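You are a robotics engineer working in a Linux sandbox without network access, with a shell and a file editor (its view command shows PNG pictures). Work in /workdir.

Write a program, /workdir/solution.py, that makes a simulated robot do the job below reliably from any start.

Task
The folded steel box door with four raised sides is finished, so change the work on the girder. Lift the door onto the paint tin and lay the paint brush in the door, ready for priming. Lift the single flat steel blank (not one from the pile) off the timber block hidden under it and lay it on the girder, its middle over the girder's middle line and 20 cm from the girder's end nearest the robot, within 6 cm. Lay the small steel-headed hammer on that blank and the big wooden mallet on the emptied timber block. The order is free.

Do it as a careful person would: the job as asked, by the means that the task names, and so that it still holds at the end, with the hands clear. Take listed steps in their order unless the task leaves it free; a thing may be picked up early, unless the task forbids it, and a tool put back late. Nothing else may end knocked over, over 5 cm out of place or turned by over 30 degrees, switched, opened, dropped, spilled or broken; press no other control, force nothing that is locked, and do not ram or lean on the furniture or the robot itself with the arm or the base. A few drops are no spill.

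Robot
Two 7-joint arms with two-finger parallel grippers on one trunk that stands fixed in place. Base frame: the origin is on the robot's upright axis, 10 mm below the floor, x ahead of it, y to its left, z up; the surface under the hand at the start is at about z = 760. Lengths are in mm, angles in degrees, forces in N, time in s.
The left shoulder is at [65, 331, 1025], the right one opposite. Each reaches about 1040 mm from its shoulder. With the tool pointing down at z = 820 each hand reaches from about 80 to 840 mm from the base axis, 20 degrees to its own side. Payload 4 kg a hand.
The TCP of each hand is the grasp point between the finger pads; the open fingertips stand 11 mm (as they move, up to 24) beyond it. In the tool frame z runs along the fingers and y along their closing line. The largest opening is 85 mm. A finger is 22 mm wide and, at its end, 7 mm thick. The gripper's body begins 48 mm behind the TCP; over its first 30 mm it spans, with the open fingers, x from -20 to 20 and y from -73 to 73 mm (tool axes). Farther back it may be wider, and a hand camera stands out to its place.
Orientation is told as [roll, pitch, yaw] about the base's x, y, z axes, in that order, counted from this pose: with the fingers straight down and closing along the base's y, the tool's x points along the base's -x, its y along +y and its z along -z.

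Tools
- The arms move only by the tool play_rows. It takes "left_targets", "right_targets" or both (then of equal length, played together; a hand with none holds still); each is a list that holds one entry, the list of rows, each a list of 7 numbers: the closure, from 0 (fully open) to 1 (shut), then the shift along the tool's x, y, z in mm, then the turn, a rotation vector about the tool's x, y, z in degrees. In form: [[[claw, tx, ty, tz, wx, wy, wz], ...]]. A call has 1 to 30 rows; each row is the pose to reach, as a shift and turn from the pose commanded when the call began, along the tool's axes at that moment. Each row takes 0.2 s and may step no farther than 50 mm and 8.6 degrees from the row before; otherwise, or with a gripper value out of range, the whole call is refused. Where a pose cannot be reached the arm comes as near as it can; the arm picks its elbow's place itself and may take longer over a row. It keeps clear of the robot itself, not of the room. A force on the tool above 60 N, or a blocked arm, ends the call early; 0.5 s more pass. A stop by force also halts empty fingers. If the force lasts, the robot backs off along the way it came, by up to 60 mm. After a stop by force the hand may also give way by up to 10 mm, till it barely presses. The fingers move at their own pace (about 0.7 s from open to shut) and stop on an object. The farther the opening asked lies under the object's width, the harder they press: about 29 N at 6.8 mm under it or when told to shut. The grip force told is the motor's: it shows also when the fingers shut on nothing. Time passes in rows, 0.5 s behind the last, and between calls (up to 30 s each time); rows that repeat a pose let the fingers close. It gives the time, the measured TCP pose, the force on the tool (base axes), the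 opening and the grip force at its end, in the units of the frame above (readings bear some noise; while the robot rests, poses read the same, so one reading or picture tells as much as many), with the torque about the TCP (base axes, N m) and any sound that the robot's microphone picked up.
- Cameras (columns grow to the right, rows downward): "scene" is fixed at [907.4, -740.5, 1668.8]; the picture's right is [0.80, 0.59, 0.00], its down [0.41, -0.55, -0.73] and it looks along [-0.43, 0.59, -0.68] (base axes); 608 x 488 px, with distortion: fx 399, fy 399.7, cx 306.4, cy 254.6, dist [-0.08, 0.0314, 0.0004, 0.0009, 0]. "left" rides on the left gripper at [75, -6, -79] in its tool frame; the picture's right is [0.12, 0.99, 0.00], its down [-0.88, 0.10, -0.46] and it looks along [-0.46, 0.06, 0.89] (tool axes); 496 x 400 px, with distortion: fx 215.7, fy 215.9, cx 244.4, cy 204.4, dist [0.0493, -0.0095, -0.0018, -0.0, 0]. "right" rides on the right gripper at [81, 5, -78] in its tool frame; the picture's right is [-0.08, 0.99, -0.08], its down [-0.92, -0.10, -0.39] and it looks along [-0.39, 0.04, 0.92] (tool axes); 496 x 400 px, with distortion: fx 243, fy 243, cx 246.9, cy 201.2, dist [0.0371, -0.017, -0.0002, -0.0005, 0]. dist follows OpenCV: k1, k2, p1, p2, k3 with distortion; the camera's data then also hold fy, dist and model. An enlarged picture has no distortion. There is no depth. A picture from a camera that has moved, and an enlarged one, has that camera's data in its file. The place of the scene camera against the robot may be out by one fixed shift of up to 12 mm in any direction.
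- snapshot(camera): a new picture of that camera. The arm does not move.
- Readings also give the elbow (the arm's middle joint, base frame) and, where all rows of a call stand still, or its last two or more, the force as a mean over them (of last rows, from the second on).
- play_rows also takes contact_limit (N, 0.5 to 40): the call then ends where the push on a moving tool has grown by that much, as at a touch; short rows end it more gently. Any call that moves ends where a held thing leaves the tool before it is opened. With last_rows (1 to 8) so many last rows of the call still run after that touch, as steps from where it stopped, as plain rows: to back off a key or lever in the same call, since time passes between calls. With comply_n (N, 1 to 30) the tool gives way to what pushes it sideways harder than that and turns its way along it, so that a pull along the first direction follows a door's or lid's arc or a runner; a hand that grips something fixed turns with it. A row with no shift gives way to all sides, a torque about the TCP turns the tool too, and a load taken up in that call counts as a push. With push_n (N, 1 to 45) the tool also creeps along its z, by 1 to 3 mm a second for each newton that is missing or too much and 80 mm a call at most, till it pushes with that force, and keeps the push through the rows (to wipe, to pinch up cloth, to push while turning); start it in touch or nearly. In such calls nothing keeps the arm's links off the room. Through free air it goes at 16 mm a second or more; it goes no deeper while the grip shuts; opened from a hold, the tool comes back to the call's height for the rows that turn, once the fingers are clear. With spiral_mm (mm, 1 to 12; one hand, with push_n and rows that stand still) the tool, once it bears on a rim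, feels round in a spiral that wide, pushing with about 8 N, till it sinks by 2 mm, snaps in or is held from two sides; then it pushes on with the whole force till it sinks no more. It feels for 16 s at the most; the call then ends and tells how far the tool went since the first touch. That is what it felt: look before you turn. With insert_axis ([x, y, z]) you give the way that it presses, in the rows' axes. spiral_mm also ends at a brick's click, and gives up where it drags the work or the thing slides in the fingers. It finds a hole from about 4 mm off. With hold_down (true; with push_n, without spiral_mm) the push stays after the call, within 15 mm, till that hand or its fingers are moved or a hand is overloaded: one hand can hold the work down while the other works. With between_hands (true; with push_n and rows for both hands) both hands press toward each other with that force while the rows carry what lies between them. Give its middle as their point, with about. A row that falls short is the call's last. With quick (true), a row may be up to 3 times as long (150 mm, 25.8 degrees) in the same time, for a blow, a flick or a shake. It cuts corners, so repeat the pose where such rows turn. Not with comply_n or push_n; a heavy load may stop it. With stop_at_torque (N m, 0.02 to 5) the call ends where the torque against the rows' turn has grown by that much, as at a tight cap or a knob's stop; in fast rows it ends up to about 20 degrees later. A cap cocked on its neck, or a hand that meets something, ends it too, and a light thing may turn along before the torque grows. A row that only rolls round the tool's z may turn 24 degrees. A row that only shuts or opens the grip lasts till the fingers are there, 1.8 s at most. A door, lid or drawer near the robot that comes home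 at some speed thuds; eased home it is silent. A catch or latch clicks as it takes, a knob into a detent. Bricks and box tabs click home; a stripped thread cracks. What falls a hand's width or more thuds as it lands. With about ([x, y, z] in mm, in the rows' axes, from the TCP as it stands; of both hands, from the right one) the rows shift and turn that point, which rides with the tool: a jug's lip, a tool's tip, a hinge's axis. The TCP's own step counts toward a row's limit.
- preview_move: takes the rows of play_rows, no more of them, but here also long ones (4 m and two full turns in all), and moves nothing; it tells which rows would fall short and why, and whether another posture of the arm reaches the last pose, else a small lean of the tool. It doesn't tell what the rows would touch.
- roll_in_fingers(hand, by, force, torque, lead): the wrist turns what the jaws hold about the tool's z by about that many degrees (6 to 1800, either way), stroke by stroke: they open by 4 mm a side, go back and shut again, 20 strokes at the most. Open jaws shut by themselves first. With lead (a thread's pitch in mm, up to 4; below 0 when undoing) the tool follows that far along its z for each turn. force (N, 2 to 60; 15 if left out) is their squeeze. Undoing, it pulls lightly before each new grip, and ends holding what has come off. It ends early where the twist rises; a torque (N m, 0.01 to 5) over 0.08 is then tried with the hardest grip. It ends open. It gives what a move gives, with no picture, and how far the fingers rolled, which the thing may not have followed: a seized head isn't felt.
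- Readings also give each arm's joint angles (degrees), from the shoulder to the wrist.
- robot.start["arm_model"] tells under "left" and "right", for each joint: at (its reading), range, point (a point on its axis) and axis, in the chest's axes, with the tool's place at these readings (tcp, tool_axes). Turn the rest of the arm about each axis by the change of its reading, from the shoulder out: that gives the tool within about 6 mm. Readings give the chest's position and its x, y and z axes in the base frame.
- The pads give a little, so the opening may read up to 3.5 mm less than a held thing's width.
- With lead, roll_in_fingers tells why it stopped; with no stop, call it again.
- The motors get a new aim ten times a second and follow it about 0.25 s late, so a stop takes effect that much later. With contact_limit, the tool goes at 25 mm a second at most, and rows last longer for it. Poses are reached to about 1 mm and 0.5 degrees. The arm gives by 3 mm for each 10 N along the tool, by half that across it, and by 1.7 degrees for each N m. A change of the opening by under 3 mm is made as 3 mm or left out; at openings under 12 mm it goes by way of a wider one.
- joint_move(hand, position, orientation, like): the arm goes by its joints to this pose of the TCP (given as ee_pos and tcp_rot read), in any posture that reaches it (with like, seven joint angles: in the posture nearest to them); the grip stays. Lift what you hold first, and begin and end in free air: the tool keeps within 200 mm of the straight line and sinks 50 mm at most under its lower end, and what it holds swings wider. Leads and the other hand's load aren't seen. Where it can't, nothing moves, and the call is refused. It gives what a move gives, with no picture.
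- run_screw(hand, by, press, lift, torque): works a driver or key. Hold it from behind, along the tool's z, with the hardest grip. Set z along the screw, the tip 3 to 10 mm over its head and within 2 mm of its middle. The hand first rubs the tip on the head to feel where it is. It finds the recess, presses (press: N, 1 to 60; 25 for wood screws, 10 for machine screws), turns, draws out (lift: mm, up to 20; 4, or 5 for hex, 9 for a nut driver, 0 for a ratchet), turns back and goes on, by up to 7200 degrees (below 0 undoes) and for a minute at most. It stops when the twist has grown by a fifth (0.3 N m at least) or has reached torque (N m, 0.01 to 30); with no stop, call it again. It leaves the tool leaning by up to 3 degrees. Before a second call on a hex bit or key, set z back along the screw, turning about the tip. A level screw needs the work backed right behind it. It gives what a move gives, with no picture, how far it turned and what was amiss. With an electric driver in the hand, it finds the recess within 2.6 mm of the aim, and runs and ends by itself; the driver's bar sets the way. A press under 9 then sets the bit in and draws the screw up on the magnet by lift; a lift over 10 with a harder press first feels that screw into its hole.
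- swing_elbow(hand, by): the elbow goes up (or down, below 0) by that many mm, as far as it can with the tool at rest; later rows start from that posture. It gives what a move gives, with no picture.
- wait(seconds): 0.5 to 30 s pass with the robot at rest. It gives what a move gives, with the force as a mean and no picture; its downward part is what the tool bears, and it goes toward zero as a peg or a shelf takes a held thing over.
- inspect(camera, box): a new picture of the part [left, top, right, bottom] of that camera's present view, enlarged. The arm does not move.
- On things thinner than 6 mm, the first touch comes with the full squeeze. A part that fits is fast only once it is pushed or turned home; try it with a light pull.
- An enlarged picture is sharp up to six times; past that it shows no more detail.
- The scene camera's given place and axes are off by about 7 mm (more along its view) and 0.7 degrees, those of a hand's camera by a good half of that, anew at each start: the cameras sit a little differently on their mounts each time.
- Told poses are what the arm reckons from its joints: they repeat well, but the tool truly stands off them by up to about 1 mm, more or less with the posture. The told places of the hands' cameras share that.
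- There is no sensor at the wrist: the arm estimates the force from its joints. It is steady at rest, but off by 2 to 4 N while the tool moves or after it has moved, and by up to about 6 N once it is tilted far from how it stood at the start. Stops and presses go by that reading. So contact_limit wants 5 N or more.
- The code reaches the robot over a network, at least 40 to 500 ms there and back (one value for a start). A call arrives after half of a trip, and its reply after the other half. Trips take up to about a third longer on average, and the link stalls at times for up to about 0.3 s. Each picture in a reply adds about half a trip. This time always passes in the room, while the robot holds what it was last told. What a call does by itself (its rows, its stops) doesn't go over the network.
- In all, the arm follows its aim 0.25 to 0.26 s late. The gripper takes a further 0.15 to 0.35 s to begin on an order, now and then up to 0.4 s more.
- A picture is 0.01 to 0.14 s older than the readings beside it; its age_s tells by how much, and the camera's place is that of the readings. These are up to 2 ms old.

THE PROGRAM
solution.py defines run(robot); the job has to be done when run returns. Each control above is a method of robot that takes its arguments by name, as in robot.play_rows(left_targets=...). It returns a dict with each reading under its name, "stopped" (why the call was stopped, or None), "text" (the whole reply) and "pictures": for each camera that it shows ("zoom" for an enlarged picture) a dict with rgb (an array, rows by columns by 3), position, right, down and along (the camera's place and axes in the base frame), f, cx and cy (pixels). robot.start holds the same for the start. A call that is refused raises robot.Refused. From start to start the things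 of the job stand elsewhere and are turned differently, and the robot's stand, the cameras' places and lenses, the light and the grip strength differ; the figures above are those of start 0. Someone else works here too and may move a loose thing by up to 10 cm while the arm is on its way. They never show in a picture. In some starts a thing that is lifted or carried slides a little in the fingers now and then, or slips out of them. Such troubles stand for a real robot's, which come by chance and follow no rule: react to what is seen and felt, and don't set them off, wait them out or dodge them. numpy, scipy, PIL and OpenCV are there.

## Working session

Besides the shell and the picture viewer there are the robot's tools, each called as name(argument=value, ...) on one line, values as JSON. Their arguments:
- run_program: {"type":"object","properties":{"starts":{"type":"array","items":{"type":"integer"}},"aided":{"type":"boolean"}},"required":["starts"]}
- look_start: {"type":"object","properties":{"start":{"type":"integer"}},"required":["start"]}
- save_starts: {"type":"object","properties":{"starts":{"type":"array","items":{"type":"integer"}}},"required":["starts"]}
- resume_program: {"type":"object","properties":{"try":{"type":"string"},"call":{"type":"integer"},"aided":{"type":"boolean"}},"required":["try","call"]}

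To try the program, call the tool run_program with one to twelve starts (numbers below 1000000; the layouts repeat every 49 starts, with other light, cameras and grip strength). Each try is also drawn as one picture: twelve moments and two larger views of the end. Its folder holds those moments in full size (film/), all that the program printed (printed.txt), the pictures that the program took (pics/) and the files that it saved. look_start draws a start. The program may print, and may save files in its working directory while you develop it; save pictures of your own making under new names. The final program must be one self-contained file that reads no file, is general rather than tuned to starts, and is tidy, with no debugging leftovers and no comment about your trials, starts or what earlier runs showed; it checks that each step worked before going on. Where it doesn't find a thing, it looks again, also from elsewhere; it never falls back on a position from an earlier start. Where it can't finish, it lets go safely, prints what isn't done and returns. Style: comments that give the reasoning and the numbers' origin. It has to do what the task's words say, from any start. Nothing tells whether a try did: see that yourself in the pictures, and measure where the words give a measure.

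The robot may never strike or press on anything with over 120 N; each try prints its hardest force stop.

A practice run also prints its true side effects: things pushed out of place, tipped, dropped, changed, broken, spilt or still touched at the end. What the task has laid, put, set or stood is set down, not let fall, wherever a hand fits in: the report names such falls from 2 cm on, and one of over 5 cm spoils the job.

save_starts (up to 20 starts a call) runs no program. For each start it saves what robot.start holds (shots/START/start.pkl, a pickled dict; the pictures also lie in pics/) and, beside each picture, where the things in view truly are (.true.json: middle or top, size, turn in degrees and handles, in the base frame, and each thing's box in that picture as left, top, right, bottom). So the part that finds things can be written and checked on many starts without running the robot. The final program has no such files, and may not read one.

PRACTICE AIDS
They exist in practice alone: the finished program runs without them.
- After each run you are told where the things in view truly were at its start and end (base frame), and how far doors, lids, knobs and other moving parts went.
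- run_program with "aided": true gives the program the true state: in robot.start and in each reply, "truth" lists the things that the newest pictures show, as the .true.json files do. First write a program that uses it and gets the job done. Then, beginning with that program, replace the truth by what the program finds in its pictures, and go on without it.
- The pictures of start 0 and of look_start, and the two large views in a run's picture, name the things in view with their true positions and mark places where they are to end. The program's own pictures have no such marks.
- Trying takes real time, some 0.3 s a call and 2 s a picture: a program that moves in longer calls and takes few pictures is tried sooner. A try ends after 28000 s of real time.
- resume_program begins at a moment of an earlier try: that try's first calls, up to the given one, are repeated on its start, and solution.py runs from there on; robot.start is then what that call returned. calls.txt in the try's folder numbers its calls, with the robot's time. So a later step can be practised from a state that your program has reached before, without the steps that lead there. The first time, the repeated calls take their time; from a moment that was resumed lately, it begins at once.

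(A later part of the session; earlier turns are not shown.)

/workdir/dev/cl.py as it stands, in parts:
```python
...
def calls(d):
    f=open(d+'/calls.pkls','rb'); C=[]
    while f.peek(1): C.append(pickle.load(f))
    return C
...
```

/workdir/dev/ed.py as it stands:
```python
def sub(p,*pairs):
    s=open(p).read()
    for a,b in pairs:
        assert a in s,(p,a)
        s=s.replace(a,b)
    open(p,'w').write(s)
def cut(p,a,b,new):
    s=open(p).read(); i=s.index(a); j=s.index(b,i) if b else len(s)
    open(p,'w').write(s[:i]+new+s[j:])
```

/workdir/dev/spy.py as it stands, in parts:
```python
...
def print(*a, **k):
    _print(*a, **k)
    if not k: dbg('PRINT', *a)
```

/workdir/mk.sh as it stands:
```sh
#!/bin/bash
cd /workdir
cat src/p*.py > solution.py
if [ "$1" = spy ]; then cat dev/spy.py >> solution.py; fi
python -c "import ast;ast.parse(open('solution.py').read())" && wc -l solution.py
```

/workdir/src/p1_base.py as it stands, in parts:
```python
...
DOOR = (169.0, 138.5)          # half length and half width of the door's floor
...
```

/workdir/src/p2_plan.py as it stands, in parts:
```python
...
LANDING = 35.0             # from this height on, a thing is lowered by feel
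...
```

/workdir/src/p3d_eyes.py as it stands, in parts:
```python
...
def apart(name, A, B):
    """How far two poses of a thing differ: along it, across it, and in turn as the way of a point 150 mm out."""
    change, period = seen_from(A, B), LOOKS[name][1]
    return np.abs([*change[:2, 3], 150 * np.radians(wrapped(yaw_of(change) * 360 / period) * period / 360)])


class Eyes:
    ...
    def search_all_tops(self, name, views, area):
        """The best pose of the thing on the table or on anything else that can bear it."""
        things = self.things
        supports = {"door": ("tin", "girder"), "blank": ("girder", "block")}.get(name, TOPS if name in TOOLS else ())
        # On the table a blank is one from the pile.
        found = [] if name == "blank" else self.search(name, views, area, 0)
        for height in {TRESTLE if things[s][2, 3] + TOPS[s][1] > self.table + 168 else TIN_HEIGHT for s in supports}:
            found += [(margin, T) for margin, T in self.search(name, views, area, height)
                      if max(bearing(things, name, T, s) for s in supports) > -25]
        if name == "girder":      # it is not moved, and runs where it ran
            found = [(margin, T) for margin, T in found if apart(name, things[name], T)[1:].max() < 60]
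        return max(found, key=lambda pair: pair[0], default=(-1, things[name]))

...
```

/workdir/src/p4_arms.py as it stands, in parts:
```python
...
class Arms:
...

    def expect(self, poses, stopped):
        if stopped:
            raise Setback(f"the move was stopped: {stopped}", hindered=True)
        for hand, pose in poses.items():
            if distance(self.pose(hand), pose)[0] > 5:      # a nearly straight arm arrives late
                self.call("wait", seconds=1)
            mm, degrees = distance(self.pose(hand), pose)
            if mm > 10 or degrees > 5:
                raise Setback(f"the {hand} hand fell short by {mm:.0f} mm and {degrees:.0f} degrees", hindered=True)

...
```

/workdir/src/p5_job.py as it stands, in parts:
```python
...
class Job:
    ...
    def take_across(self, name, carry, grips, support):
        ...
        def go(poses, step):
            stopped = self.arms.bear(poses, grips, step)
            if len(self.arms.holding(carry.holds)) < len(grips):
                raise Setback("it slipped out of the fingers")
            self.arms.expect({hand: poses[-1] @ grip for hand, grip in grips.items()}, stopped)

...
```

```bash
cd /workdir && export OMP_NUM_THREADS=1 && python - <<'E'
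import sys; sys.path.insert(0,'dev')
from ed import *
sub('src/p3d_eyes.py',("""        if name == "girder":      # it is not moved, and runs where it ran
            found = [(margin, T) for margin, T in found if apart(name, things[name], T)[1:].max() < 60]
""","""        if name == "girder":      # it is not moved, and has to run under where the door's middle lay
            found = [(margin, T) for margin, T in found if (apart(name, things[name], T) < (DOOR[0], 60, 60)).all()]
"""))
E
sed -n 25,50p runs/026_start132/dbg.txt; cat src/p2_plan.py
```

```text
   c75 t=217 l p=[533, 200, 1008] F=[2, 0, -5] w=2.8 g=20 
   c75 t=217 r p=[765, -57, 1004] F=[2, 4, -6] w=2.5 g=15 
   truth moved folded box door [650.0, 72.0, 928.0] [651.0, 72.0, 973.0] -85.0 1
   truth moved paint brush [650.0, 72.0, 937.0] [650.0, 71.0, 982.0] 5.0 1
  support tin #24 fit 0.25 share 0.00 in_sight 0.00 [0. 0. 0.]
   c77 t=222 l p=[730, -320, 999] F=[-2, -2, -4] w=2.8 g=20 
   c77 t=222 r p=[792, -662, 998] F=[2, 5, -6] w=2.5 g=20 
   c79 t=231 l p=[583, 64, 1016] F=[-4, 3, -4] w=2.8 g=20 
   c79 t=231 r p=[774, -229, 1008] F=[5, 0, -6] w=2.5 g=20 
   c80 t=234 l p=[531, 201, 973] F=[-6, 6, -4] w=2.8 g=16 
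   c80 t=234 r p=[765, -59, 970] F=[9, -2, -6] w=2.8 g=20 
   c81 t=236 l p=[533, 203, 968] F=[-10, 8, 4] w=2.8 g=16 
   c81 t=236 r p=[766, -58, 963] F=[11, -3, -3] w=2.8 g=20 
PRINT While moving the door: the left hand fell short by 12 mm and 1 degrees.
   truth moved folded box door [651.0, 72.0, 973.0] [649.0, 76.0, 928.0] -85.0 0
   truth moved paint brush [650.0, 71.0, 982.0] [649.0, 75.0, 937.0] 5.0 0
  find door #26 fit 0.78 share 0.71 in_sight 0.87 [0. 3. 1.]
 seen door #26 margin 0.18 [649.  75. 928.] 4 err [0. 1. 2.] tilt 0
  find brush #28 fit 0.93 share 1.00 in_sight 0.93 [1. 3. 1.]
 seen brush #28 margin 0.33 [648.  74. 929.] 5 err [1. 1. 0.] tilt 0
  find tin #30 fit 0.48 share 0.84 in_sight 0.50 [0. 0. 0.]
 seen tin #30 margin 0.10 [ 776. -509.  751.] 8 err [1. 1. 1.] tilt 0
CARRY door to tin room 20 left right goal [ 776. -509.  909.] cpu 71
  confirm door #32 fit 0.80 share 0.59 in_sight 0.95 [1. 0. 0.]
  confirm door #34 fit 0.69 share 0.43 in_sight 0.94 [0. 0. 1.]
   c122 t=361 l p=[518, 203, 964] F=[-2, -2, 2] w=2.8 g=19 


# ---------------------------------------------------------------- planning the carries
# One hand's share of a carry. grip: the tool's pose in the thing's frame. approach: poses from free air
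# into the grip. retreat: the way out again, in the thing's frame. posture: joint angles to begin in.
# width: that of the thing between the fingers, which for the sheets is 1 mm.
Hold = namedtuple("Hold", "grip approach retreat posture width", defaults=[1.0])
# way: the thing's poses from where it lies to where it is set down; the last leg goes by feel. goal: where it is to end.
Carry = namedtuple("Carry", "cost room holds way goal")

SHEET_OPENING = 34.0       # fingers apart round a sheet: 15 mm a side for errors of sight
SHEET_LIFT = 45.0          # clears girder, block and tin even with a droop of 5 degrees
LANDING = 35.0             # from this height on, a thing is lowered by feel
FINGER_HALF_WIDTH = 11.0


def obstacles(things, *without):
    """The solids of all known things but those named."""
    names = [name for name in things if name not in without]
    floor = solids_of("door floor", things["door"]) if "door" in names and "door floor" not in without else []
    return floor + [solid for name in names for solid in solids_of(name, things[name])]


def level_way(start, goal, lift, bulge=0.0, steps=4):
    """Up by `lift`, across while turning (bowed away from the robot by `bulge`) and down onto the goal."""
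    share = np.linspace(0, 1, steps + 1)
    place = start[:3, 3] + share[:, None] * (goal[:3, 3] - start[:3, 3])
    yaw = yaw_of(start) + share * wrapped(yaw_of(goal) - yaw_of(start))
    height = max(start[2, 3], goal[2, 3]) + lift
    across = lying(place[:, 0] + bulge * np.sin(np.pi * share), place[:, 1], height, yaw)
    return np.array([start, *across, shift(z=LANDING) @ goal, goal])


def finger_tip(opening):
    """How far the tips stand beyond the TCP; they swing forward as the fingers close."""
    return np.interp(opening, (0, 40, 70, 85), (24, 22, 16, 11))


def tip_below_tcp(lean, opening=0):
    lean = np.radians(np.abs(lean))
    return finger_tip(opening) * np.cos(lean) + FINGER_HALF_WIDTH * np.sin(lean)


def shunned(hand, grips, failed):
    """An extra cost for grips turned within 8 degrees of a failed hold, so that a new try differs from the last."""
    turns = [holds[hand].grip[:3, :3] for holds in failed if hand in holds]
    return 25 * sum(np.linalg.norm(grips[..., :3, :3] - turn, axis=(-2, -1)) < 0.2 for turn in turns)


def door_grips(hand):
    """Pinches from above on this hand's long side of the door, and their places along that side.

    Leaning the tool lengthens the arm's reach. The hand's body then comes down toward the rim behind the
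    fingers, so a leaning pinch sits higher, and beyond 45 degrees only where the body is past the door's end."""
    along, lean, roll = combinations(np.arange(-135, 136, 15.0), (-15, 0, 15, 25, 35, 45, 55), (0, 180))
    height = np.maximum(5 + tip_below_tcp(lean), np.interp(lean, (35, 45), (30, 36)))
    to_end = DOOR[0] + along
    over_end_rim = height - RIM + (to_end * np.cos(np.radians(lean)) - 20) / np.sin(np.radians(np.maximum(lean, 1)))
    usable = (over_end_rim > 4) & ((roll == 0) | (lean <= 25)) & ((lean <= 45) | (to_end <= 65))
    grips = shift(along, SIDE[hand] * (DOOR[1] - 0.5), height) @ pointing(0, lean, roll)
    return grips[usable], along[usable], lean[usable]


def plan_door(door, goal, things, failed):
    """Two pinches that bring the door from where it lies to the goal.

    The left arm cannot reach every place of the tin. Then the door is set down on the tin short of the goal,
    toward the left shoulder, and the right hand draws it the rest of the way."""
    toward_left = (SHOULDER["left"] - goal[:3, 3]) * [1, 1, 0]
    toward_left /= np.linalg.norm(toward_left)
    solids = obstacles(things, "door")
    best = None
    for short in (0, 25, 50, 75, 100, 125, 150):
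        way = level_way(door, shift(*(short * toward_left)) @ goal, SHEET_LIFT)
        rated = {}
        for hand in HANDS:
            grips, along, lean = door_grips(hand)
            # In and out along the fingers, a little back toward the robot so that the reach does not grow.
            above = shift(-45, 0, 25) @ grips @ shift(z=-75)
            clear = grips @ shift(z=-75)
            end = goal if hand == "right" else way[-1]
            poses = [door @ above, door @ clear, *(T @ grips for T in way), end @ grips, end @ clear]
            poses = np.stack(poses, 1)
            room, posture = arm_room(hand, poses, solids=solids)
            room = np.minimum(room, gap_room(poses, hand_balls(SHEET_OPENING), solids))
            cost = unease(room) + 0.12 * np.abs(lean) + shunned(hand, grips, failed)
            rated[hand] = cost, room, along, grips, poses, posture
        # The weight hangs best on the line between the hands; 40 mm off it asks 5 N of each grip.
        off_line = np.abs(rated["left"][2][:, None] + rated["right"][2]) / 2
        cost = rated["left"][0][:, None] + rated["right"][0] + 0.006 * off_line ** 2 + 0.5 * short
        picks = dict(zip(HANDS, np.unravel_index(cost.argmin(), cost.shape)))
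        if best is None or cost.min() < best.cost:
            holds = {}
            for hand, i in picks.items():
                grips, poses, posture = rated[hand][3:]
                holds[hand] = Hold(grips[i], [*poses[i, :3]], [grips[i] @ shift(z=-75)], posture[i])
            best = Carry(cost.min(), min(rated[hand][1][i] for hand, i in picks.items()), holds, way, goal)
        if best.cost < 0.5 * (short + 25):
            break
    return best


def round_about(T, shifts, turns):
    """The pose shifted along x and y and turned about the upright through it, in every combination."""
    x, y, turn = combinations(shifts, shifts, turns)
    return lying(T[0, 3] + x, T[1, 3] + y, T[2, 3], turn) @ shift(*-T[:3, 3]) @ T


def blank_grips(hand, near=None):
    """Level grips on this hand's side of the blank: all over it, or finely spaced near the given one.

    Each comes with its way out: clear of the sheet, up past its edge, and on up to over the grip."""
    s, outline = SIDE[hand], blank_outline()
    if near is None:      # the fingers close along the upright, and the camera is on the side away from the sheet
        x, y, heading = combinations(np.r_[-170:-90:10, -90:151:30], np.arange(115, 190, 10.0), np.arange(-20, 101, 10.0))
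        grips = lying(x, s * y, 0.5, -s * heading) @ spin(Y, 90) @ spin(Z, 90 * s)
    else:
        grips = round_about(near, np.arange(-12, 13, 4.0), np.arange(-9, 10, 3.0))
    pad = [(u, 0, w) for u in (-11, 11) for w in (-10, 22)]
    fingers = [(u, 0, w) for u in (-20, 20) for w in (-40, -20)] + pad
    corners = np.array([(-46, -200), (-55, -130), (-55, -92), (-38, -78), (-20, -76), (-20, -48), (20, -48),
                        (20, -76), (105, -76), (105, -125)], float)
    body = [(u, 0, w) for a, b in zip(corners, corners[1:]) for u, w in np.linspace(a, b, 4)]

    def depth(T, points):
        return inside(outline, carried(T, points)[..., :2])

    grips = grips[(depth(grips, pad).min(-1) > 1) & (depth(grips, body).max(-1) < -8)]
    pairs = []
    for bearing in (-35, 0, 35, 70):        # out along the fingers, or askew
        step = -(spin(Z, -s * bearing) @ grips)[:, :3, 2]
        way_out = shift(*np.moveaxis(step[:, None] * np.arange(10, 131, 10.0)[:, None], -1, 0)) @ grips[:, None]
        free = depth(way_out, fingers).max(-1) < -13
        first = free.argmax(-1)
        grazes = np.logical_or.accumulate(depth(way_out, body).max(-1) > -7, 1)
        rows = np.arange(len(grips))
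        pairs.append(np.stack([grips, way_out[rows, first]], 1)[free.any(-1) & ~grazes[rows, first]])
    pairs = np.concatenate(pairs)
    up, hover = shift(z=40) @ pairs[:, 1:], shift(z=150) @ pairs[:, :1]
    return np.concatenate([pairs, up, 0.6 * up + 0.4 * hover, hover], 1)


class BlankPlanner:
    """Plans the blank's carry. Girder, block and door leave little room for level hands, so they mostly take the
    two near corners. What does not depend on the door is worked out once, so that many places of the door can be
    weighed against the room they leave."""

    # (lift, bulge). A level hand reaches 69 mm below its fingers and has to pass over block, girder and door. A
    # higher or more bowed way keeps the wrists from coming too near their shoulders.
    WAYS = ((100, 0), (130, 0), (130, 60), (130, 120), (200, 120), (200, 180))

    def __init__(self, things, failed=(), near=None):
        """Takes a coarse choice of all goals and grips, or a fine choice of those near a given carry."""
        self.start = things["blank"]
        self.solids, self.block = obstacles(things, "blank", "door"), solids_of("block", things["block"])
        self.balls = hand_balls(SHEET_OPENING)
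        asked = things["girder"] @ shift(BLANK_FROM_END, 0, TRESTLE)
        if near is None:
            dx, dy, yaw = combinations((-28, -14, 0, 14, 28), (-16, 0, 16), np.arange(-37.5, 41, 7.5))
            goals = asked @ lying(dx, dy, 0, yaw)
        else:
            goals = round_about(near.goal, np.arange(-12, 13, 6.0), np.arange(-6, 7, 3.0))
        # Of the 60 mm allowed, up to 35 are spent on room for the hands; the rest is kept for errors.
        self.goals = goals[np.linalg.norm((goals - asked)[:, :2, 3], axis=-1) < 35]
        off = seen_from(asked, self.goals)
        self.goal_cost = off[:, :2, 3] ** 2 @ (0.012, 0.025) + 0.15 * np.abs(yaw_of(off))
        if "mallet" in things:      # a hand still has to come down past the blank onto its handle
            handle = seen_from(self.goals, things["mallet"] @ shift(TOOLS["mallet"].grip))[:, :2, 3]
            self.goal_cost += unease(-inside(blank_outline(), handle) - 45)
        self.grips, self.grip_cost, self.room = {}, {}, {}
        for hand in HANDS:
            grips = blank_grips(hand, near and near.holds[hand].grip)
            at_start = self.room_at(hand, self.start, grips, (0, -30, 30))
            keep = np.argsort(-at_start)[:max(60, (at_start > 12).sum())]
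            grips, rooms = grips[keep], []
            for goal in self.goals:
                halfway = [level_way(self.start, goal, *way, 2)[2] @ grips[:, :1, :, :] for way in self.WAYS[::5]]
                between_ends = np.max([arm_room(hand, poses, (0,))[0] for poses in halfway], 0)
                rooms.append(np.min([at_start[keep], between_ends, self.room_at(hand, goal, grips, (0,))], 0))
            self.grips[hand], self.room[hand] = grips, np.array(rooms)
            # With a lever of over 150 mm, the sheet's weight begins to prise a weak grip open.
            lever = np.maximum(-grips[:, 0, 0, 3], 0)
            self.grip_cost[hand] = 0.1 * lever + 0.01 * np.maximum(lever - 150, 0) ** 2 + shunned(hand, grips[:, 0], failed)

    def room_at(self, hand, blank, grips, swivels):
        """The room of each grip, its way out and its way up."""
        poses = blank @ grips[:, :-1]
        return np.minimum(gap_room(poses, self.balls, self.solids), arm_room(hand, poses, swivels, self.block)[0])

    def estimate(self, door):
        """For each goal: the cost that does not depend on the grips, and the least cost of each grip."""
        solids, outline = [Solid(door, DOOR, 0, 0, RIM)], blank_outline()
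        rim = [(*p, 0, 0) for a, b in zip(outline, np.roll(outline, -1, 0)) for p in np.linspace(a, b, 6)[:-1]]
        beside_door = [gap_room(goal @ self.grips["right"][:, :2], self.balls, solids) for goal in self.goals]
        room = dict(self.room, right=np.minimum(self.room["right"], beside_door))
        fixed = self.goal_cost + unease(gap_room(self.goals[:, None], rim, solids))
        return fixed, {hand: unease(room[hand]) + self.grip_cost[hand] for hand in HANDS}

    def least_cost(self, door):
        fixed, cost = self.estimate(door)
        return (fixed + cost["left"].min(1) + cost["right"].min(1)).min()

    def plan(self, door):
        """The best carry with the door at this pose."""
        fixed, cost = self.estimate(door)
        at_least = fixed + cost["left"].min(1) + cost["right"].min(1)
        solids = self.solids + [Solid(door, DOOR, 0, 0, RIM)]
        best = None
        for g, (lift, bulge) in itertools.product(np.argsort(at_least)[:40], self.WAYS):
            detour = 0.04 * (lift - 100 + bulge)
            if best is not None and at_least[g] + detour > best.cost:
                continue
            way = level_way(self.start, self.goals[g], lift, bulge, 6)
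            total, least, holds = fixed[g] + detour, np.inf, {}
            for hand in HANDS:
                few = np.argsort(cost[hand][g])[:30]
                grips = self.grips[hand][few]
                approach = way[0] @ grips[:, ::-1]
                poses = np.concatenate([approach, way[1:-1] @ grips[:, :1], way[-1] @ grips], 1)
                room, posture = arm_room(hand, poses, solids=solids)
                room = np.minimum(room, gap_room(poses, self.balls, solids))
                price = unease(room) + self.grip_cost[hand][few]
                i = price.argmin()
                total, least = total + price[i], min(least, room[i])
                holds[hand] = Hold(grips[i, 0], [*approach[i]], [*grips[i, 1:]], posture[i])
            if best is None or total < best.cost:
                best = Carry(total, least, holds, way, self.goals[g])
        return best


def plan_blank(things, failed):
    coarse = BlankPlanner(things, failed).plan(things["door"])
    return BlankPlanner(things, failed, near=coarse).plan(things["door"])


def door_goals(things):
    """Poses of the door on the tin, and what each costs. Its turn is free. It is set off the tin's middle, away
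    from the girder, only for room, and by no more than half the lid's radius."""
    tin, along = things["tin"], yaw_of(things["girder"])
    yaw, off = combinations(np.arange(-48, 25, 8.0), (0, 18, 36))
    goals = lying(*tin[:3, 3], along) @ lying(0, -off, TIN_HEIGHT, yaw)
    return goals, 0.1 * np.abs(yaw) + 0.035 * off ** 2


def choose_door_carry(things, failed):
    """The door's carry that is easiest together with the blank's carry after it."""
    planner = BlankPlanner(things) if "blank" in things else None
    goals, costs = door_goals(things)
    best, best_cost = None, np.inf
    floor = planner.least_cost(shift(z=-1000)) if planner else 0
    for i in np.argsort(costs):
        if costs[i] + floor > best_cost:
            break
        total = costs[i] + (planner.least_cost(goals[i]) if planner else 0)
        if total < best_cost:
            carry = plan_door(things["door"], goals[i], things, failed)
            if total + carry.cost < best_cost:
                best, best_cost = carry, total + carry.cost
    return best
```

```bash
cd /workdir && cat src/p2b_tools.py; cat dev/cl.py; cat dev/rep.py
```

```text
CARRY_HEIGHT = 275.0       # over the table: 50 mm above the door's rim on the girder
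# How far a tool may hang below that. The mallet's head mostly dips; a handle does if its tool slides in the grip.
DROOP = {"brush": 40, "hammer": 70, "mallet": 50}
# Where else a tool can be held, if no hand fits at its best place: the brush's neck, or farther from the mallet's head.
SPARE_GRIPS = {"brush": (-38,), "hammer": (), "mallet": (42,)}
# How far a tool may be drawn along or across itself, either way, before it is lifted.
DRAWS = [(40, 0), (80, 0), (130, 0), (180, 0), (240, 0), (0, 35), (0, 70)]


def tool_grips(name):
    """Grips across the tool, leaning along it, with the camera on either side; each with its width and cost."""
    tool, thick = TOOLS[name], name == "mallet"
    # Only the mallet's handle lies high enough for a hand that leans sideways.
    place, lean, sideways, roll = combinations((tool.grip, *SPARE_GRIPS[name]), np.arange(-45, 46, 11.25),
                                               (0, -14, 14) if thick else (0,), (0, 180))
    along, *section = np.transpose(tool.half_widths)
    half_width, handle = (np.interp(place, along, values) for values in section)
    height = np.maximum(handle + 3, 2.5 + tip_below_tcp(lean, 2 * half_width))
    # The pads cross the handle below the TCP, so a leaning hand stands back by as much.
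    back = np.minimum(height - handle, 15) * np.tan(np.radians(lean))
    grips = shift(place - back, 0, height) @ spin(X, sideways) @ pointing(0, lean, roll)
    # The finger tips go down to 2.5 mm over the surface; the rest of the hand has to keep well off it.
    balls = hand_balls(tool.opening)
    usable = balls_clearance(grips, balls[4:], [Solid(shift(), (400, 400), 0, -50, 0)]) > 8
    cost = 0.1 * np.abs(lean) + 0.5 * np.abs(sideways) + 20 * (place != tool.grip)
    if thick:
        # Its head is too thick for the fingers, so it is held off balance and tips until the handle meets the hand:
        # by 41 degrees on the camera's side, by 54 on the other. A hand that leans that way lessens the tipping,
        # but one that leans farther than that would rest on the handle.
        tipping = np.where(roll, 41, 54) - lean
        usable &= (0 < tipping) & (tipping < 55) & (balls_clearance(grips, balls, solids_of(name, shift())[:1]) > 0)
        cost += 0.15 * tipping
    return zip(grips[usable], 2 * half_width[usable], cost[usable])


def landing(name, goal):
    """The last poses before the goal, as they would be if the tool did not tip in the fingers.

    Lowered straight down, the tipped mallet would jam on its head. So the hand goes the way that lets the head roll."""
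    if name != "mallet":
        return shift(z=[LANDING]) @ goal
    lever, tipping = MALLET_HEAD - TOOLS[name].grip, np.radians([55, 40, 25, 10])
    ahead = MALLET_RADIUS * tipping + lever * (1 - np.cos(tipping))
    return shift(*goal[:2, :1] * ahead, lever * np.sin(tipping)) @ goal


def plan_tool(name, things, goals, goal_cost, failed):
    """The best one-handed carry of a tool to one of the goals. One that reaches under a sheet is first drawn out."""
    start, tool = things[name], TOOLS[name]
    solids = obstacles(things, name)
    high = things["girder"][2, 3] + CARRY_HEIGHT + DROOP[name]
    balls = hand_balls(tool.opening)

    def raised(T, height):
        T = T.copy()
        T[..., 2, 3] = np.maximum(T[..., 2, 3], height)
        return T

    def column(T, count=8):
        """Poses from T up to the carrying height, along a new axis."""
        return np.stack([raised(T, height) for height in np.linspace(T[..., 2, 3].min(), high, count)], -3)

    def hand_room(hand, poses):
        return np.minimum(arm_room(hand, poses, (0,))[0], gap_room(poses, balls, solids))

    def way_out(T, grip):
        """The empty hand's way: out along the fingers, then straight up."""
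        clear = T @ grip @ shift(z=-55)
        return np.concatenate([(T @ grip)[..., None, :, :], column(clear)], -3)

    draws = np.array([(0, 0)] + [(s * x, s * y) for x, y in DRAWS for s in (1, -1)])
    drawn = start @ shift(*draws.T, 10)
    drawing = start @ shift(*(draws.T[..., None] * [0.33, 0.67, 1]), 10)
    lifts = np.concatenate([drawing[:, :2], column(drawn)], 1)
    # A tool that lies close beside something can do no better than not to come closer while it is drawn out.
    draw_cost = 0.05 * np.abs(draws).sum(-1)
    for solid in solids + OWN_BODY:
        before, during, rising = (unease(gap_room(way, tool.balls, [solid])) for way in (drawing[0], drawing, column(drawn, 30)))
        draw_cost += np.maximum(during - before, 0) + rising

    options = []
    for hand in HANDS:
        for grip, width, grip_cost in tool_grips(name):
            grip_cost += shunned(hand, grip, failed)
            pick = np.minimum(hand_room(hand, way_out(start, grip)[None]), hand_room(hand, lifts @ grip))
            pick_cost = unease(pick) + draw_cost + grip_cost
            d = pick_cost.argmin()
            place = arm_room(hand, np.stack([goals @ grip, raised(goals, high) @ grip], 1), (0,))[0]
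            place_cost = unease(place) + goal_cost
            options += [(pick_cost[d] + place_cost[g], hand, grip, width, grip_cost, d, g) for g in np.argsort(place_cost)[:12]]

    best = None
    for at_least, hand, grip, width, grip_cost, d, g in sorted(options, key=lambda option: option[0])[:120]:
        if best is not None and at_least > best.cost:
            break
        # Across with the hand on a straight line, while the tool turns about it one way round or the other.
        down = landing(name, goals[g])
        a, b = lifts[d, -1] @ shift(tool.grip), raised(down[0], high) @ shift(tool.grip)
        short_turn = wrapped(yaw_of(b) - yaw_of(a))
        for turn in (short_turn, short_turn - 360 * np.sign(short_turn)):
            share = np.linspace(0, 1, 13)[1:]
            x, y = (a[:2, 3] + share[:, None] * (b[:2, 3] - a[:2, 3])).T
            across = lying(x, y, high, yaw_of(a) + share * turn) @ shift(-tool.grip)
            approach, retreat = way_out(start, grip)[::-1], way_out(goals[g], grip)
            way = np.array([start, start @ shift(z=10), drawn[d], lifts[d, -1], *across, *down, goals[g]])
            in_air = np.concatenate([across, column(down[0])[::-1]])
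            poses = np.concatenate([approach, lifts[d] @ grip, in_air @ grip, retreat])
            reach, posture = arm_room(hand, poses[None], solids=solids)
            # What the tool is laid on is no obstacle, so the last of the way is judged 20 mm higher.
            poses[-len(retreat):, 2, 3] += 20
            room = min(reach[0], gap_room(poses, balls, solids), gap_room(in_air, tool.balls, solids + OWN_BODY))
            cost = 2 * unease(room) + goal_cost[g] + draw_cost[d] + grip_cost + 0.015 * abs(turn)
            if best is None or cost < best.cost:
                hold = Hold(grip, [*approach[[0, -2, -1]]], [*seen_from(goals[g], retreat[[1, -1]])], posture[0], width)
                best = Carry(cost, room, {hand: hold}, way, goals[g])
    return best


def tool_outline(name):
    """The tool's outline as a polygon of (x, y, height)."""
    side = np.array(TOOLS[name].half_widths, float)
    return np.concatenate([side, side[::-1] * [1, -1, 1]])


def margin_within(name, poses, polygon):
    """How far the tool's outline keeps inside the polygon, for poses in the polygon's frame."""
    return inside(polygon, carried(poses, tool_outline(name))[..., :2]).min(-1)


def rectangle(half):
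    return np.array([(1, 1), (-1, 1), (-1, -1), (1, -1)]) * np.array(half)


def brush_goals(things):
    """Flat on the door's floor, clear of its sides. The hand comes down over the tin, so as not to tip the door."""
    x, y, yaw = combinations((-40, 0, 40), (-40, 0, 40), np.arange(0, 360, 15.0))
    poses = lying(x, y, 1, yaw)
    goals = things["door"] @ poses
    on_tin = things["door"][2, 3] < things["girder"][2, 3] + (TRESTLE + TIN_HEIGHT) / 2
    middle = things["tin" if on_tin else "door"][:2, 3]
    off = np.linalg.norm((goals @ shift(TOOLS["brush"].grip))[:, :2, 3] - middle, axis=-1)
    fits = margin_within("brush", poses, rectangle(DOOR)) > 25
    return goals[fits], (0.001 * (x ** 2 + y ** 2) + 0.02 * np.maximum(off - 50, 0) ** 2)[fits]


def hammer_goals(things):
    """Wholly on the blank, with its weight over the girder so that the sheet cannot tip."""
    x, y, yaw = combinations(np.arange(110, 261, 30.0), (-25, 0, 25), np.arange(0, 360, 15.0))
    goals = things["girder"] @ lying(x, y, TRESTLE + 1, yaw) @ shift(-TOOLS["hammer"].mass_at)
    poses = seen_from(things["blank"], goals)
    fits = margin_within("hammer", poses, blank_outline()) > 20
    return goals[fits], (0.001 * (poses[:, :2, 3] ** 2).sum(-1) + 0.004 * y ** 2)[fits]


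# On the block the mallet's handle dips 5.5 degrees more than on the table, to meet the block's far edge.
MALLET_DIP = shift(MALLET_HEAD, 0, MALLET_RADIUS) @ spin(Y, -5.5) @ shift(-MALLET_HEAD, 0, -MALLET_RADIUS)


def mallet_goals(things):
    """Along the block, the head 35 mm past its middle: the mallet's weight and middle are then both over the block."""
    end, askew = combinations((0, 180), (-8, 0, 8))
    under_head = things["block"] @ spin(Z, end) @ lying(35, 0, TRESTLE, askew)
    return under_head @ shift(-MALLET_HEAD) @ MALLET_DIP, 0.3 * np.abs(askew)


TOOL_GOALS = {"brush": brush_goals, "hammer": hammer_goals, "mallet": mallet_goals}


def parking_goals(name, edge, *arrangements):
    """Free places on the table between the arms, out from under the sheets in each of these arrangements.

    `edge` tells how near to the robot the table is known to reach, along the girder from its end."""
    girder, tool = arrangements[0]["girder"], TOOLS[name]
    x, y, yaw = combinations(edge + np.arange(0, 241, 30.0), np.arange(-450, 451, 30.0), np.arange(0, 360, 30.0))
    poses = lying(x, y, 0, yaw) @ shift(-tool.grip)
    goals = girder @ poses[carried(poses, tool_outline(name) * [1, 0, 1])[..., 0].min(-1) > edge - 1]
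    shadows = [solid._replace(low=-300) for things in arrangements for solid in obstacles(things, name)]
    room = np.minimum(gap_room(goals[:, None], tool.balls, shadows), balls_clearance(goals, [(tool.grip, 0, 30, 60)], shadows))
    # Best midway between the arms; the mallet goes on to the left, so it may stay on that side.
    aside = (goals @ shift(tool.grip))[:, 1, 3] - (200 if name == "mallet" else 0)
    cost = 2 * unease(room - 10) + 0.0002 * aside ** 2
    best = np.argsort(cost)[:60]
    return goals[best], cost[best]
import pickle,sys,numpy as np
def calls(d):
    f=open(d+'/calls.pkls','rb'); C=[]
    while f.peek(1): C.append(pickle.load(f))
    return C
if __name__=='__main__':
    a,b=(int(x) for x in sys.argv[2:4]); last=0
    for n,c,k,s,l in calls(sys.argv[1]):
        last=n or last
        if a<=last<=b:
            hs=[k['hand']] if 'hand' in k else [h for h in('left','right') if h+'_targets' in k]
            for h in hs: print(n,c,h[0],'t%.0f'%l['t'],'p',np.round(l[h+'_ee_pos']).astype(int),'q',np.round(l[h+'_joint angles']).astype(int),'like',np.round(k.get('like',[])).astype(int),'F',np.round(l[h+'_wrist_force']).astype(int),'w',l[h+'_grip_width'],(s or '')[:50])
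"""short report of runs"""
import sys,glob,re; sys.path.insert(0,'dev')
for d in sorted(sum((glob.glob(f'runs/{a}*') for a in sys.argv[1:]),[]),key=lambda d:(d[:8],int(d.split('start')[1]))):
    L=open(d+'/dbg.txt').read().split('\n'); m={}; e=0
    for l in L:
        r=re.match(r' seen (\w+) #\d+ margin (\S+)',l)
        if r:
            m[r[1]]=min(m.get(r[1],9),float(r[2])); r=re.search(r'err \[(.*?)\]',l)
            if r: e=max(e,*map(float,r[1].split()))
    k=min(m,key=m.get); rooms=[(int(l.split('room ')[1].split()[0]),l.split()[1]) for l in L if l.startswith('CARRY')]
    g=[int(re.search(r'g=(\d+)',l)[1]) for l in L if 'w=1.' in l]
    print(d[5:],'carries',len(rooms),'room',min(rooms),'margin',k,m[k],'err',e,'grip',min(g,default=0),[l for l in L if l.startswith('table')][0],'refused',sum('REFUSED' in l for l in L))
    for i,l in enumerate(L):
        if l.startswith('PRINT') and 'All five' not in l or 'NOT SEEN' in l or 'still False' in l or 'stopped' in l and 'changed by as' not in l: print('     ',i,l[:170])
```

```bash
cd /workdir && python dev/cl.py runs/026_start132 75 79; python dev/cl.py runs/026_start132 122 130; python - <<'E'
import sys; sys.path.insert(0,'dev')
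from cl import calls
for n,c,k,s,l in calls('runs/026_start132'):
    if n in (77,78): print(n,c,{a:b for a,b in l.items() if 'left' in a or a in('t','stopped')}, [a for a in l])
E
grep -n "" runs/026_start132/calls.txt | sed -n 76,80p | cut -c1-400
```

```text
75 play_rows l t217 p [ 533  200 1008] q [ 40  11   7 133 -70 -32  42] like [] F [ 2  0 -5] w 2.8 
75 play_rows r t217 p [ 765  -57 1004] q [ 26  42   0  62  18  43 -31] like [] F [ 2  4 -6] w 2.5 
77 play_rows l t222 p [ 730 -320  999] q [  45   67  -25   28 -121  -43  134] like [] F [-2 -2 -4] w 2.8 
77 play_rows r t222 p [ 792 -662  998] q [-24  49  -1  51   5  46  -6] like [] F [ 2  5 -6] w 2.5 
79 play_rows l t231 p [ 583   64 1016] q [ 46  20   4 116 -80 -30  53] like [] F [-4  3 -4] w 2.8 
79 play_rows r t231 p [ 774 -229 1008] q [ 13  37   1  72  15  38 -26] like [] F [ 5  0 -6] w 2.5 
122 play_rows l t361 p [518 203 964] q [  35   13    5  131   96   23 -123] like [] F [-2 -2  2] w 2.8 
122 play_rows r t361 p [779 -53 964] q [ 31  43   6  75  34  24 -50] like [] F [ 4  4 -1] w 2.8 
123 play_rows l t364 p [ 519  204 1009] q [ 34   7   3 126  73  25 -98] like [] F [-1 -1 -8] w 2.5 
123 play_rows r t364 p [ 779  -53 1009] q [ 28  40   2  71  31  30 -45] like [] F [ 2  4 -5] w 2.8 
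125 play_rows l t370 p [ 698 -294 1010] q [ 46  63 -22  26  45  53 -36] like [] F [ 0 -2 -5] w 2.8 
125 play_rows r t370 p [ 790 -649 1006] q [-28  43 -10  68  22  26 -20] like [] F [ 0  7 -5] w 2.5 
126 play_rows l t371 p [ 701 -293  981] q [ 45  64 -21  31  45  49 -39] like [] F [ 0 -2 -5] w 2.8 
126 play_rows r t371 p [ 789 -648  980] q [-26  44  -7  70  23  22 -23] like [] F [ 2  6 -5] w 2.8 
127 play_rows l t378 p [ 699 -294  946] q [ 45  65 -18  35  46  44 -43] like [] F [ 0  0 -1] w 2.5 stopped in row 30 (right hand): the force on the t
127 play_rows r t378 p [ 788 -649  945] q [-24  46  -3  74  24  15 -25] like [] F [ 3  4 -2] w 2.8 stopped in row 30 (right hand): the force on the t
128 play_rows l t380 p [ 699 -294  946] q [ 45  65 -18  35  46  44 -43] like [] F [0 0 0] w 34.1 
129 play_rows l t383 p [ 653 -270  998] q [ 45  54 -17  49  46  43 -48] like [] F [-1  1 -1] w 34.4 
130 play_rows r t387 p [ 819 -686  945] q [-29  52 -10  60  22  24 -18] like [] F [0 7 0] w 2.5 
77 play_rows {'stopped': None, 't': 222.4, 'left_ee_pos': [730.1, -320.2, 998.7], 'left_tcp_rot': [-0.4, 54.6, 152.6], 'left_wrist_force': [-1.5, -1.7, -4.4], 'left_ft_torque': [-0.03, -0.19, 0.02], 'left_grip_width': 2.8, 'left_finger_force': 19.6, 'left_joint angles': [45.3, 67.2, -24.8, 27.8, -120.8, -42.7, 133.6], 'left_elbow': [336.9, 59.3, 1189.8], "left joints allow a turn about the tool's z of": [40.0, -320.0]} ['stopped', 't', 'left_ee_pos', 'left_tcp_rot', 'left_wrist_force', 'left_ft_torque', 'left_grip_width', 'left_finger_force', 'left_joint angles', 'left_elbow', 'right_ee_pos', 'right_tcp_rot', 'right_wrist_force', 'right_ft_torque', 'right_grip_width', 'right_finger_force', 'right_joint angles', 'right_elbow', "left joints allow a turn about the tool's z of", "right joints allow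 a turn about the tool's z of", 'chest position', 'chest axes']
78 wait {'stopped': None, 't': 224.1, 'left_ee_pos': [731.2, -319.0, 997.2], 'left_tcp_rot': [-0.5, 54.5, 152.4], 'left_wrist_force': [-1.8, -2.4, -4.6], 'left_mean force': [-1.77, -2.33, -4.5], 'left_ft_torque': [0.17, -0.15, 0.07], 'left_grip_width': 2.8, 'left_finger_force': 20.0, 'left_joint angles': [45.1, 67.2, -24.9, 28.0, -120.7, -42.5, 133.6], 'left_elbow': [337.2, 59.9, 1190.0]} ['stopped', 't', 'left_ee_pos', 'left_tcp_rot', 'left_wrist_force', 'left_mean force', 'left_ft_torque', 'left_grip_width', 'left_finger_force', 'left_joint angles', 'left_elbow', 'right_ee_pos', 'right_tcp_rot', 'right_wrist_force', 'right_mean force', 'right_ft_torque', 'right_grip_width', 'right_finger_force', 'right_joint angles', 'right_elbow', 'chest position', 'chest axes']
76:76 216.7 s snapshot
77:77 222.4 s play_rows
78:78 224.1 s wait
79:79 230.7 s play_rows
80:80 234.1 s play_rows
```

```bash
cd /workdir && export OMP_NUM_THREADS=1 && python - <<'E'
import sys; sys.path.insert(0,'dev')
from ed import *
sub('src/p4_arms.py',("""    def expect(self, poses, stopped):
        if stopped:""","""    def expect(self, poses, stopped, slack=10):
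        \"\"\"Make sure that the move ran through, and ended within `slack` mm of these poses.\"\"\"
        if stopped:"""),("if mm > 10 or degrees > 5:","if mm > slack or degrees > 5:"))
sub('src/p5_job.py',("for hand, grip in grips.items()}, stopped)","for hand, grip in grips.items()}, stopped, slack=LANDING / 2)"))
E
./mk.sh spy && python -c "import solution"
```

```text
1820 solution.py
```

run_program(starts=[137,138,139,142,143,144,145,146,147,151,156,162], aided=true)

```text
start 137: the program ran to its end; ended at 658 s after 241 calls; force stops 0; side effects: none; picture: runs/027_start137/film.png
truly, at the start (base frame, mm): folded box door middle [775.0, 174.0, 930.0], turned -85.0 degrees; paint tin middle [811.0, -309.0, 831.0], turned 10.0 degrees; paint brush middle [398.0, 3.0, 760.0], turned -72.0 degrees; sheet metal blank middle [644.0, 544.0, 930.0], turned -85.0 degrees; steel girder middle [1408.0, 230.0, 841.0], turned -85.0 degrees; ball-pein hammer middle [456.0, -233.0, 764.0], turned -14.0 degrees; wooden mallet middle [344.0, 505.0, 784.0], turned -73.0 degrees; timber block middle [644.0, 544.0, 841.0], turned -85.0 degrees; lock end hem of the folded box door middle [607.0, 160.0, 970.0], turned to 172.0 degrees (shut 0.0, open 90.0); lock end flange of the folded box door middle [607.0, 160.0, 952.0], turned to 90.0 degrees (shut 0.0, open 90.0); lock end hem of the seventh blank middle [424.0, 526.0, 930.0], turned to 0.0 degrees (shut 0.0, open 90.0); lock end flange of the seventh blank middle [453.0, 529.0, 930.0], turned to 0.0 degrees (shut 0.0, open 90.0); right side hem of the seventh blank middle [660.0, 355.0, 930.0], turned to 0.0 degrees (shut 0.0, open 90.0); right side flange of the seventh blank middle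 [657.0, 384.0, 930.0], turned to 0.0 degrees (shut 0.0, open 90.0)
truly, at the end (base frame, mm): folded box door middle [813.0, -310.0, 911.0], turned -94.0 degrees; paint brush middle [812.0, -309.0, 919.0], turned -64.0 degrees; sheet metal blank middle [808.0, 176.0, 930.0], turned -84.0 degrees; steel girder middle [1408.0, 230.0, 841.0], turned -85.0 degrees; ball-pein hammer middle [785.0, 182.0, 942.0], turned -11.0 degrees; wooden mallet middle [556.0, 536.0, 949.0], turned 5.0 degrees; timber block middle [644.0, 544.0, 841.0], turned -85.0 degrees; lock end hem of the folded box door middle [645.0, -299.0, 951.0], turned to 172.0 degrees (shut 0.0, open 90.0); lock end flange of the folded box door middle [644.0, -299.0, 933.0], turned to 90.0 degrees (shut 0.0, open 90.0)
truly, parts that move: lock end hem of the folded box door turns from 0 (shut) to 90 (open) degrees: 172 at the start, 172 to 172 on the way, 172 at the end; lock end flange of the folded box door turns from 0 (shut) to 90 (open) degrees: 90 at the start, 90 to 90 on the way, 90 at the end; lock end hem of the seventh blank turns from 0 (shut) to 90 (open) degrees: 0 at the start, 0 to 0 on the way, -0 at the end; lock end flange of the seventh blank turns from 0 (shut) to 90 (open) degrees: 0 at the start, 0 to 0 on the way, -0 at the end; right side hem of the seventh blank turns from 0 (shut) to 90 (open) degrees: 0 at the start, 0 to 0 on the way, -0 at the end; right side flange of the seventh blank turns from 0 (shut) to 90 (open) degrees: 0 at the start, 0 to 0 on the way, 0 at the end; left side flange of the seventh blank turns from 0 (shut) to 90 (open) degrees: -0 at the start, -0 to -0 on the way, -0 at the end; left side hem of the folded box door turns from 0 (shut) to 90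 (open) degrees: 172 at the start, 172 to 172.1 on the way, 172.1 at the end
While moving the brush: it slipped out of the fingers.
All five things are seen in their places.

start 138: the program ran to its end; ended at 720 s after 266 calls; force stops 0; side effects: none; picture: runs/027_start138/film.png
truly, at the start (base frame, mm): folded box door middle [686.0, 72.0, 922.0], turned -96.0 degrees; paint tin middle [676.0, -443.0, 823.0], turned -63.0 degrees; paint brush middle [359.0, 2.0, 752.0], turned 156.0 degrees; sheet metal blank middle [624.0, 459.0, 922.0], turned -96.0 degrees; steel girder middle [1319.0, 12.0, 833.0], turned -96.0 degrees; ball-pein hammer middle [411.0, -320.0, 756.0], turned 45.0 degrees; wooden mallet middle [494.0, 304.0, 776.0], turned 174.0 degrees; timber block middle [624.0, 459.0, 833.0], turned -96.0 degrees; lock end hem of the folded box door middle [519.0, 88.0, 962.0], turned to 172.0 degrees (shut 0.0, open 90.0); lock end flange of the folded box door middle [518.0, 88.0, 944.0], turned to 90.0 degrees (shut 0.0, open 90.0); right side hem of the folded box door middle [673.0, -65.0, 962.0], turned to 172.0 degrees (shut 0.0, open 90.0); right side flange of the folded box door middle [673.0, -66.0, 944.0], turned to 90.0 degrees (shut 0.0, open 90.0); right side hem of the seventh blank middle [606.0, 270.0, 922.0], turned to 0.0 degrees (shut 0.0, open 90.0); lock end hem of the seventh blank middle [405.0, 481.0, 922.0], turned to 0.0 degrees (shut 0.0, open 90.0); lock end flange of the seventh blank middle [434.0, 478.0, 922.0], turned to 0.0 degrees (shut 0.0, open 90.0); right side flange of the seventh blank middle [608.0, 299.0, 922.0], turned to 0.0 degrees (shut 0.0, open 90.0)
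truly, at the end (base frame, mm): folded box door middle [677.0, -443.0, 903.0], turned -128.0 degrees; paint brush middle [675.0, -443.0, 912.0], turned 127.0 degrees; sheet metal blank middle [718.0, 66.0, 922.0], turned -93.0 degrees; steel girder middle [1319.0, 12.0, 833.0], turned -96.0 degrees; ball-pein hammer middle [648.0, 94.0, 934.0], turned -141.0 degrees; wooden mallet middle [615.0, 450.0, 949.0], turned -1.0 degrees; timber block middle [624.0, 459.0, 833.0], turned -96.0 degrees; right side hem of the folded box door middle [592.0, -552.0, 943.0], turned to 172.0 degrees (shut 0.0, open 90.0); right side flange of the folded box door middle [591.0, -552.0, 925.0], turned to 90.0 degrees (shut 0.0, open 90.0); lock end hem of the folded box door middle [545.0, -339.0, 943.0], turned to 172.0 degrees (shut 0.0, open 90.0); lock end flange of the folded box door middle [544.0, -339.0, 925.0], turned to 90.0 degrees (shut 0.0, open 90.0)
truly, parts that move: lock end hem of the folded box door turns from 0 (shut) to 90 (open) degrees: 172 at the start, 172 to 172 on the way, 172 at the end; lock end flange of the folded box door turns from 0 (shut) to 90 (open) degrees: 90 at the start, 90 to 90 on the way, 90 at the end; right side hem of the folded box door turns from 0 (shut) to 90 (open) degrees: 172 at the start, 172 to 172 on the way, 172 at the end; right side flange of the folded box door turns from 0 (shut) to 90 (open) degrees: 90 at the start, 90 to 90 on the way, 90 at the end; right side hem of the seventh blank turns from 0 (shut) to 90 (open) degrees: 0 at the start, 0 to 0 on the way, -0 at the end; lock end hem of the seventh blank turns from 0 (shut) to 90 (open) degrees: 0 at the start, 0 to 0 on the way, -0 at the end; lock end flange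 of the seventh blank turns from 0 (shut) to 90 (open) degrees: 0 at the start, 0 to 0 on the way, -0 at the end; right side flange of the seventh blank turns from 0 (shut) to 90 (open) degrees: 0 at the start, 0 to 0 on the way, -0 at the end
While moving the brush: the fingers did not shut on it.
All five things are seen in their places.

start 139: the program ran to its end; ended at 580 s after 215 calls; force stops 0; side effects: none; picture: runs/027_start139/film.png
truly, at the start (base frame, mm): folded box door middle [712.0, 256.0, 918.0], turned -86.0 degrees; paint tin middle [783.0, -273.0, 819.0], turned 51.0 degrees; paint brush middle [406.0, 196.0, 749.0], turned 78.0 degrees; sheet metal blank middle [583.0, 626.0, 918.0], turned -86.0 degrees; steel girder middle [1345.0, 309.0, 829.0], turned -86.0 degrees; ball-pein hammer middle [395.0, -193.0, 752.0], turned -99.0 degrees; wooden mallet middle [357.0, 547.0, 772.0], turned -80.0 degrees; timber block middle [583.0, 626.0, 829.0], turned -86.0 degrees; lock end hem of the folded box door middle [544.0, 243.0, 958.0], turned to 172.0 degrees (shut 0.0, open 90.0); lock end flange of the folded box door middle [543.0, 243.0, 941.0], turned to 90.0 degrees (shut 0.0, open 90.0); right side hem of the seventh blank middle [598.0, 436.0, 918.0], turned to 0.0 degrees (shut 0.0, open 90.0); lock end hem of the seventh blank middle [363.0, 609.0, 918.0], turned to 0.0 degrees (shut 0.0, open 90.0); right side flange of the seventh blank middle [595.0, 466.0, 918.0], turned to 0.0 degrees (shut 0.0, open 90.0); lock end flange of the seventh blank middle [392.0, 611.0, 918.0], turned to 0.0 degrees (shut 0.0, open 90.0); right side hem of the folded box door middle [723.0, 118.0, 958.0], turned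 to 172.0 degrees (shut 0.0, open 90.0); right side flange of the folded box door middle [723.0, 118.0, 941.0], turned to 90.0 degrees (shut 0.0, open 90.0)
truly, at the end (base frame, mm): folded box door middle [784.0, -274.0, 899.0], turned -94.0 degrees; paint brush middle [782.0, -275.0, 908.0], turned 132.0 degrees; sheet metal blank middle [753.0, 263.0, 918.0], turned -82.0 degrees; steel girder middle [1345.0, 309.0, 829.0], turned -86.0 degrees; ball-pein hammer middle [759.0, 280.0, 930.0], turned -39.0 degrees; wooden mallet middle [496.0, 619.0, 937.0], turned 4.0 degrees; timber block middle [583.0, 626.0, 829.0], turned -86.0 degrees; lock end hem of the seventh blank middle [534.0, 232.0, 918.0], turned to -0.0 degrees (shut 0.0, open 90.0); lock end flange of the seventh blank middle [563.0, 236.0, 918.0], turned to -0.0 degrees (shut 0.0, open 90.0); lock end hem of the folded box door middle [616.0, -263.0, 939.0], turned to 172.0 degrees (shut 0.0, open 90.0); lock end flange of the folded box door middle [615.0, -263.0, 922.0], turned to 90.0 degrees (shut 0.0, open 90.0)
truly, parts that move: lock end hem of the folded box door turns from 0 (shut) to 90 (open) degrees: 172 at the start, 172 to 172 on the way, 172 at the end; lock end flange of the folded box door turns from 0 (shut) to 90 (open) degrees: 90 at the start, 90 to 90 on the way, 90 at the end; right side hem of the seventh blank turns from 0 (shut) to 90 (open) degrees: 0 at the start, 0 to 0 on the way, -0 at the end; lock end hem of the seventh blank turns from 0 (shut) to 90 (open) degrees: 0 at the start, 0 to 0 on the way, -0 at the end; right side flange of the seventh blank turns from 0 (shut) to 90 (open) degrees: 0 at the start, 0 to 0 on the way, 0 at the end; lock end flange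 of the seventh blank turns from 0 (shut) to 90 (open) degrees: 0 at the start, 0 to 0 on the way, -0 at the end; right side hem of the folded box door turns from 0 (shut) to 90 (open) degrees: 172 at the start, 172 to 172.1 on the way, 172.1 at the end; right side flange of the folded box door turns from 0 (shut) to 90 (open) degrees: 90 at the start, 90 to 90 on the way, 90 at the end
All five things are seen in their places.

start 142: the program ran to its end; ended at 635 s after 241 calls; force stops 0; side effects: none; picture: runs/027_start142/film.png
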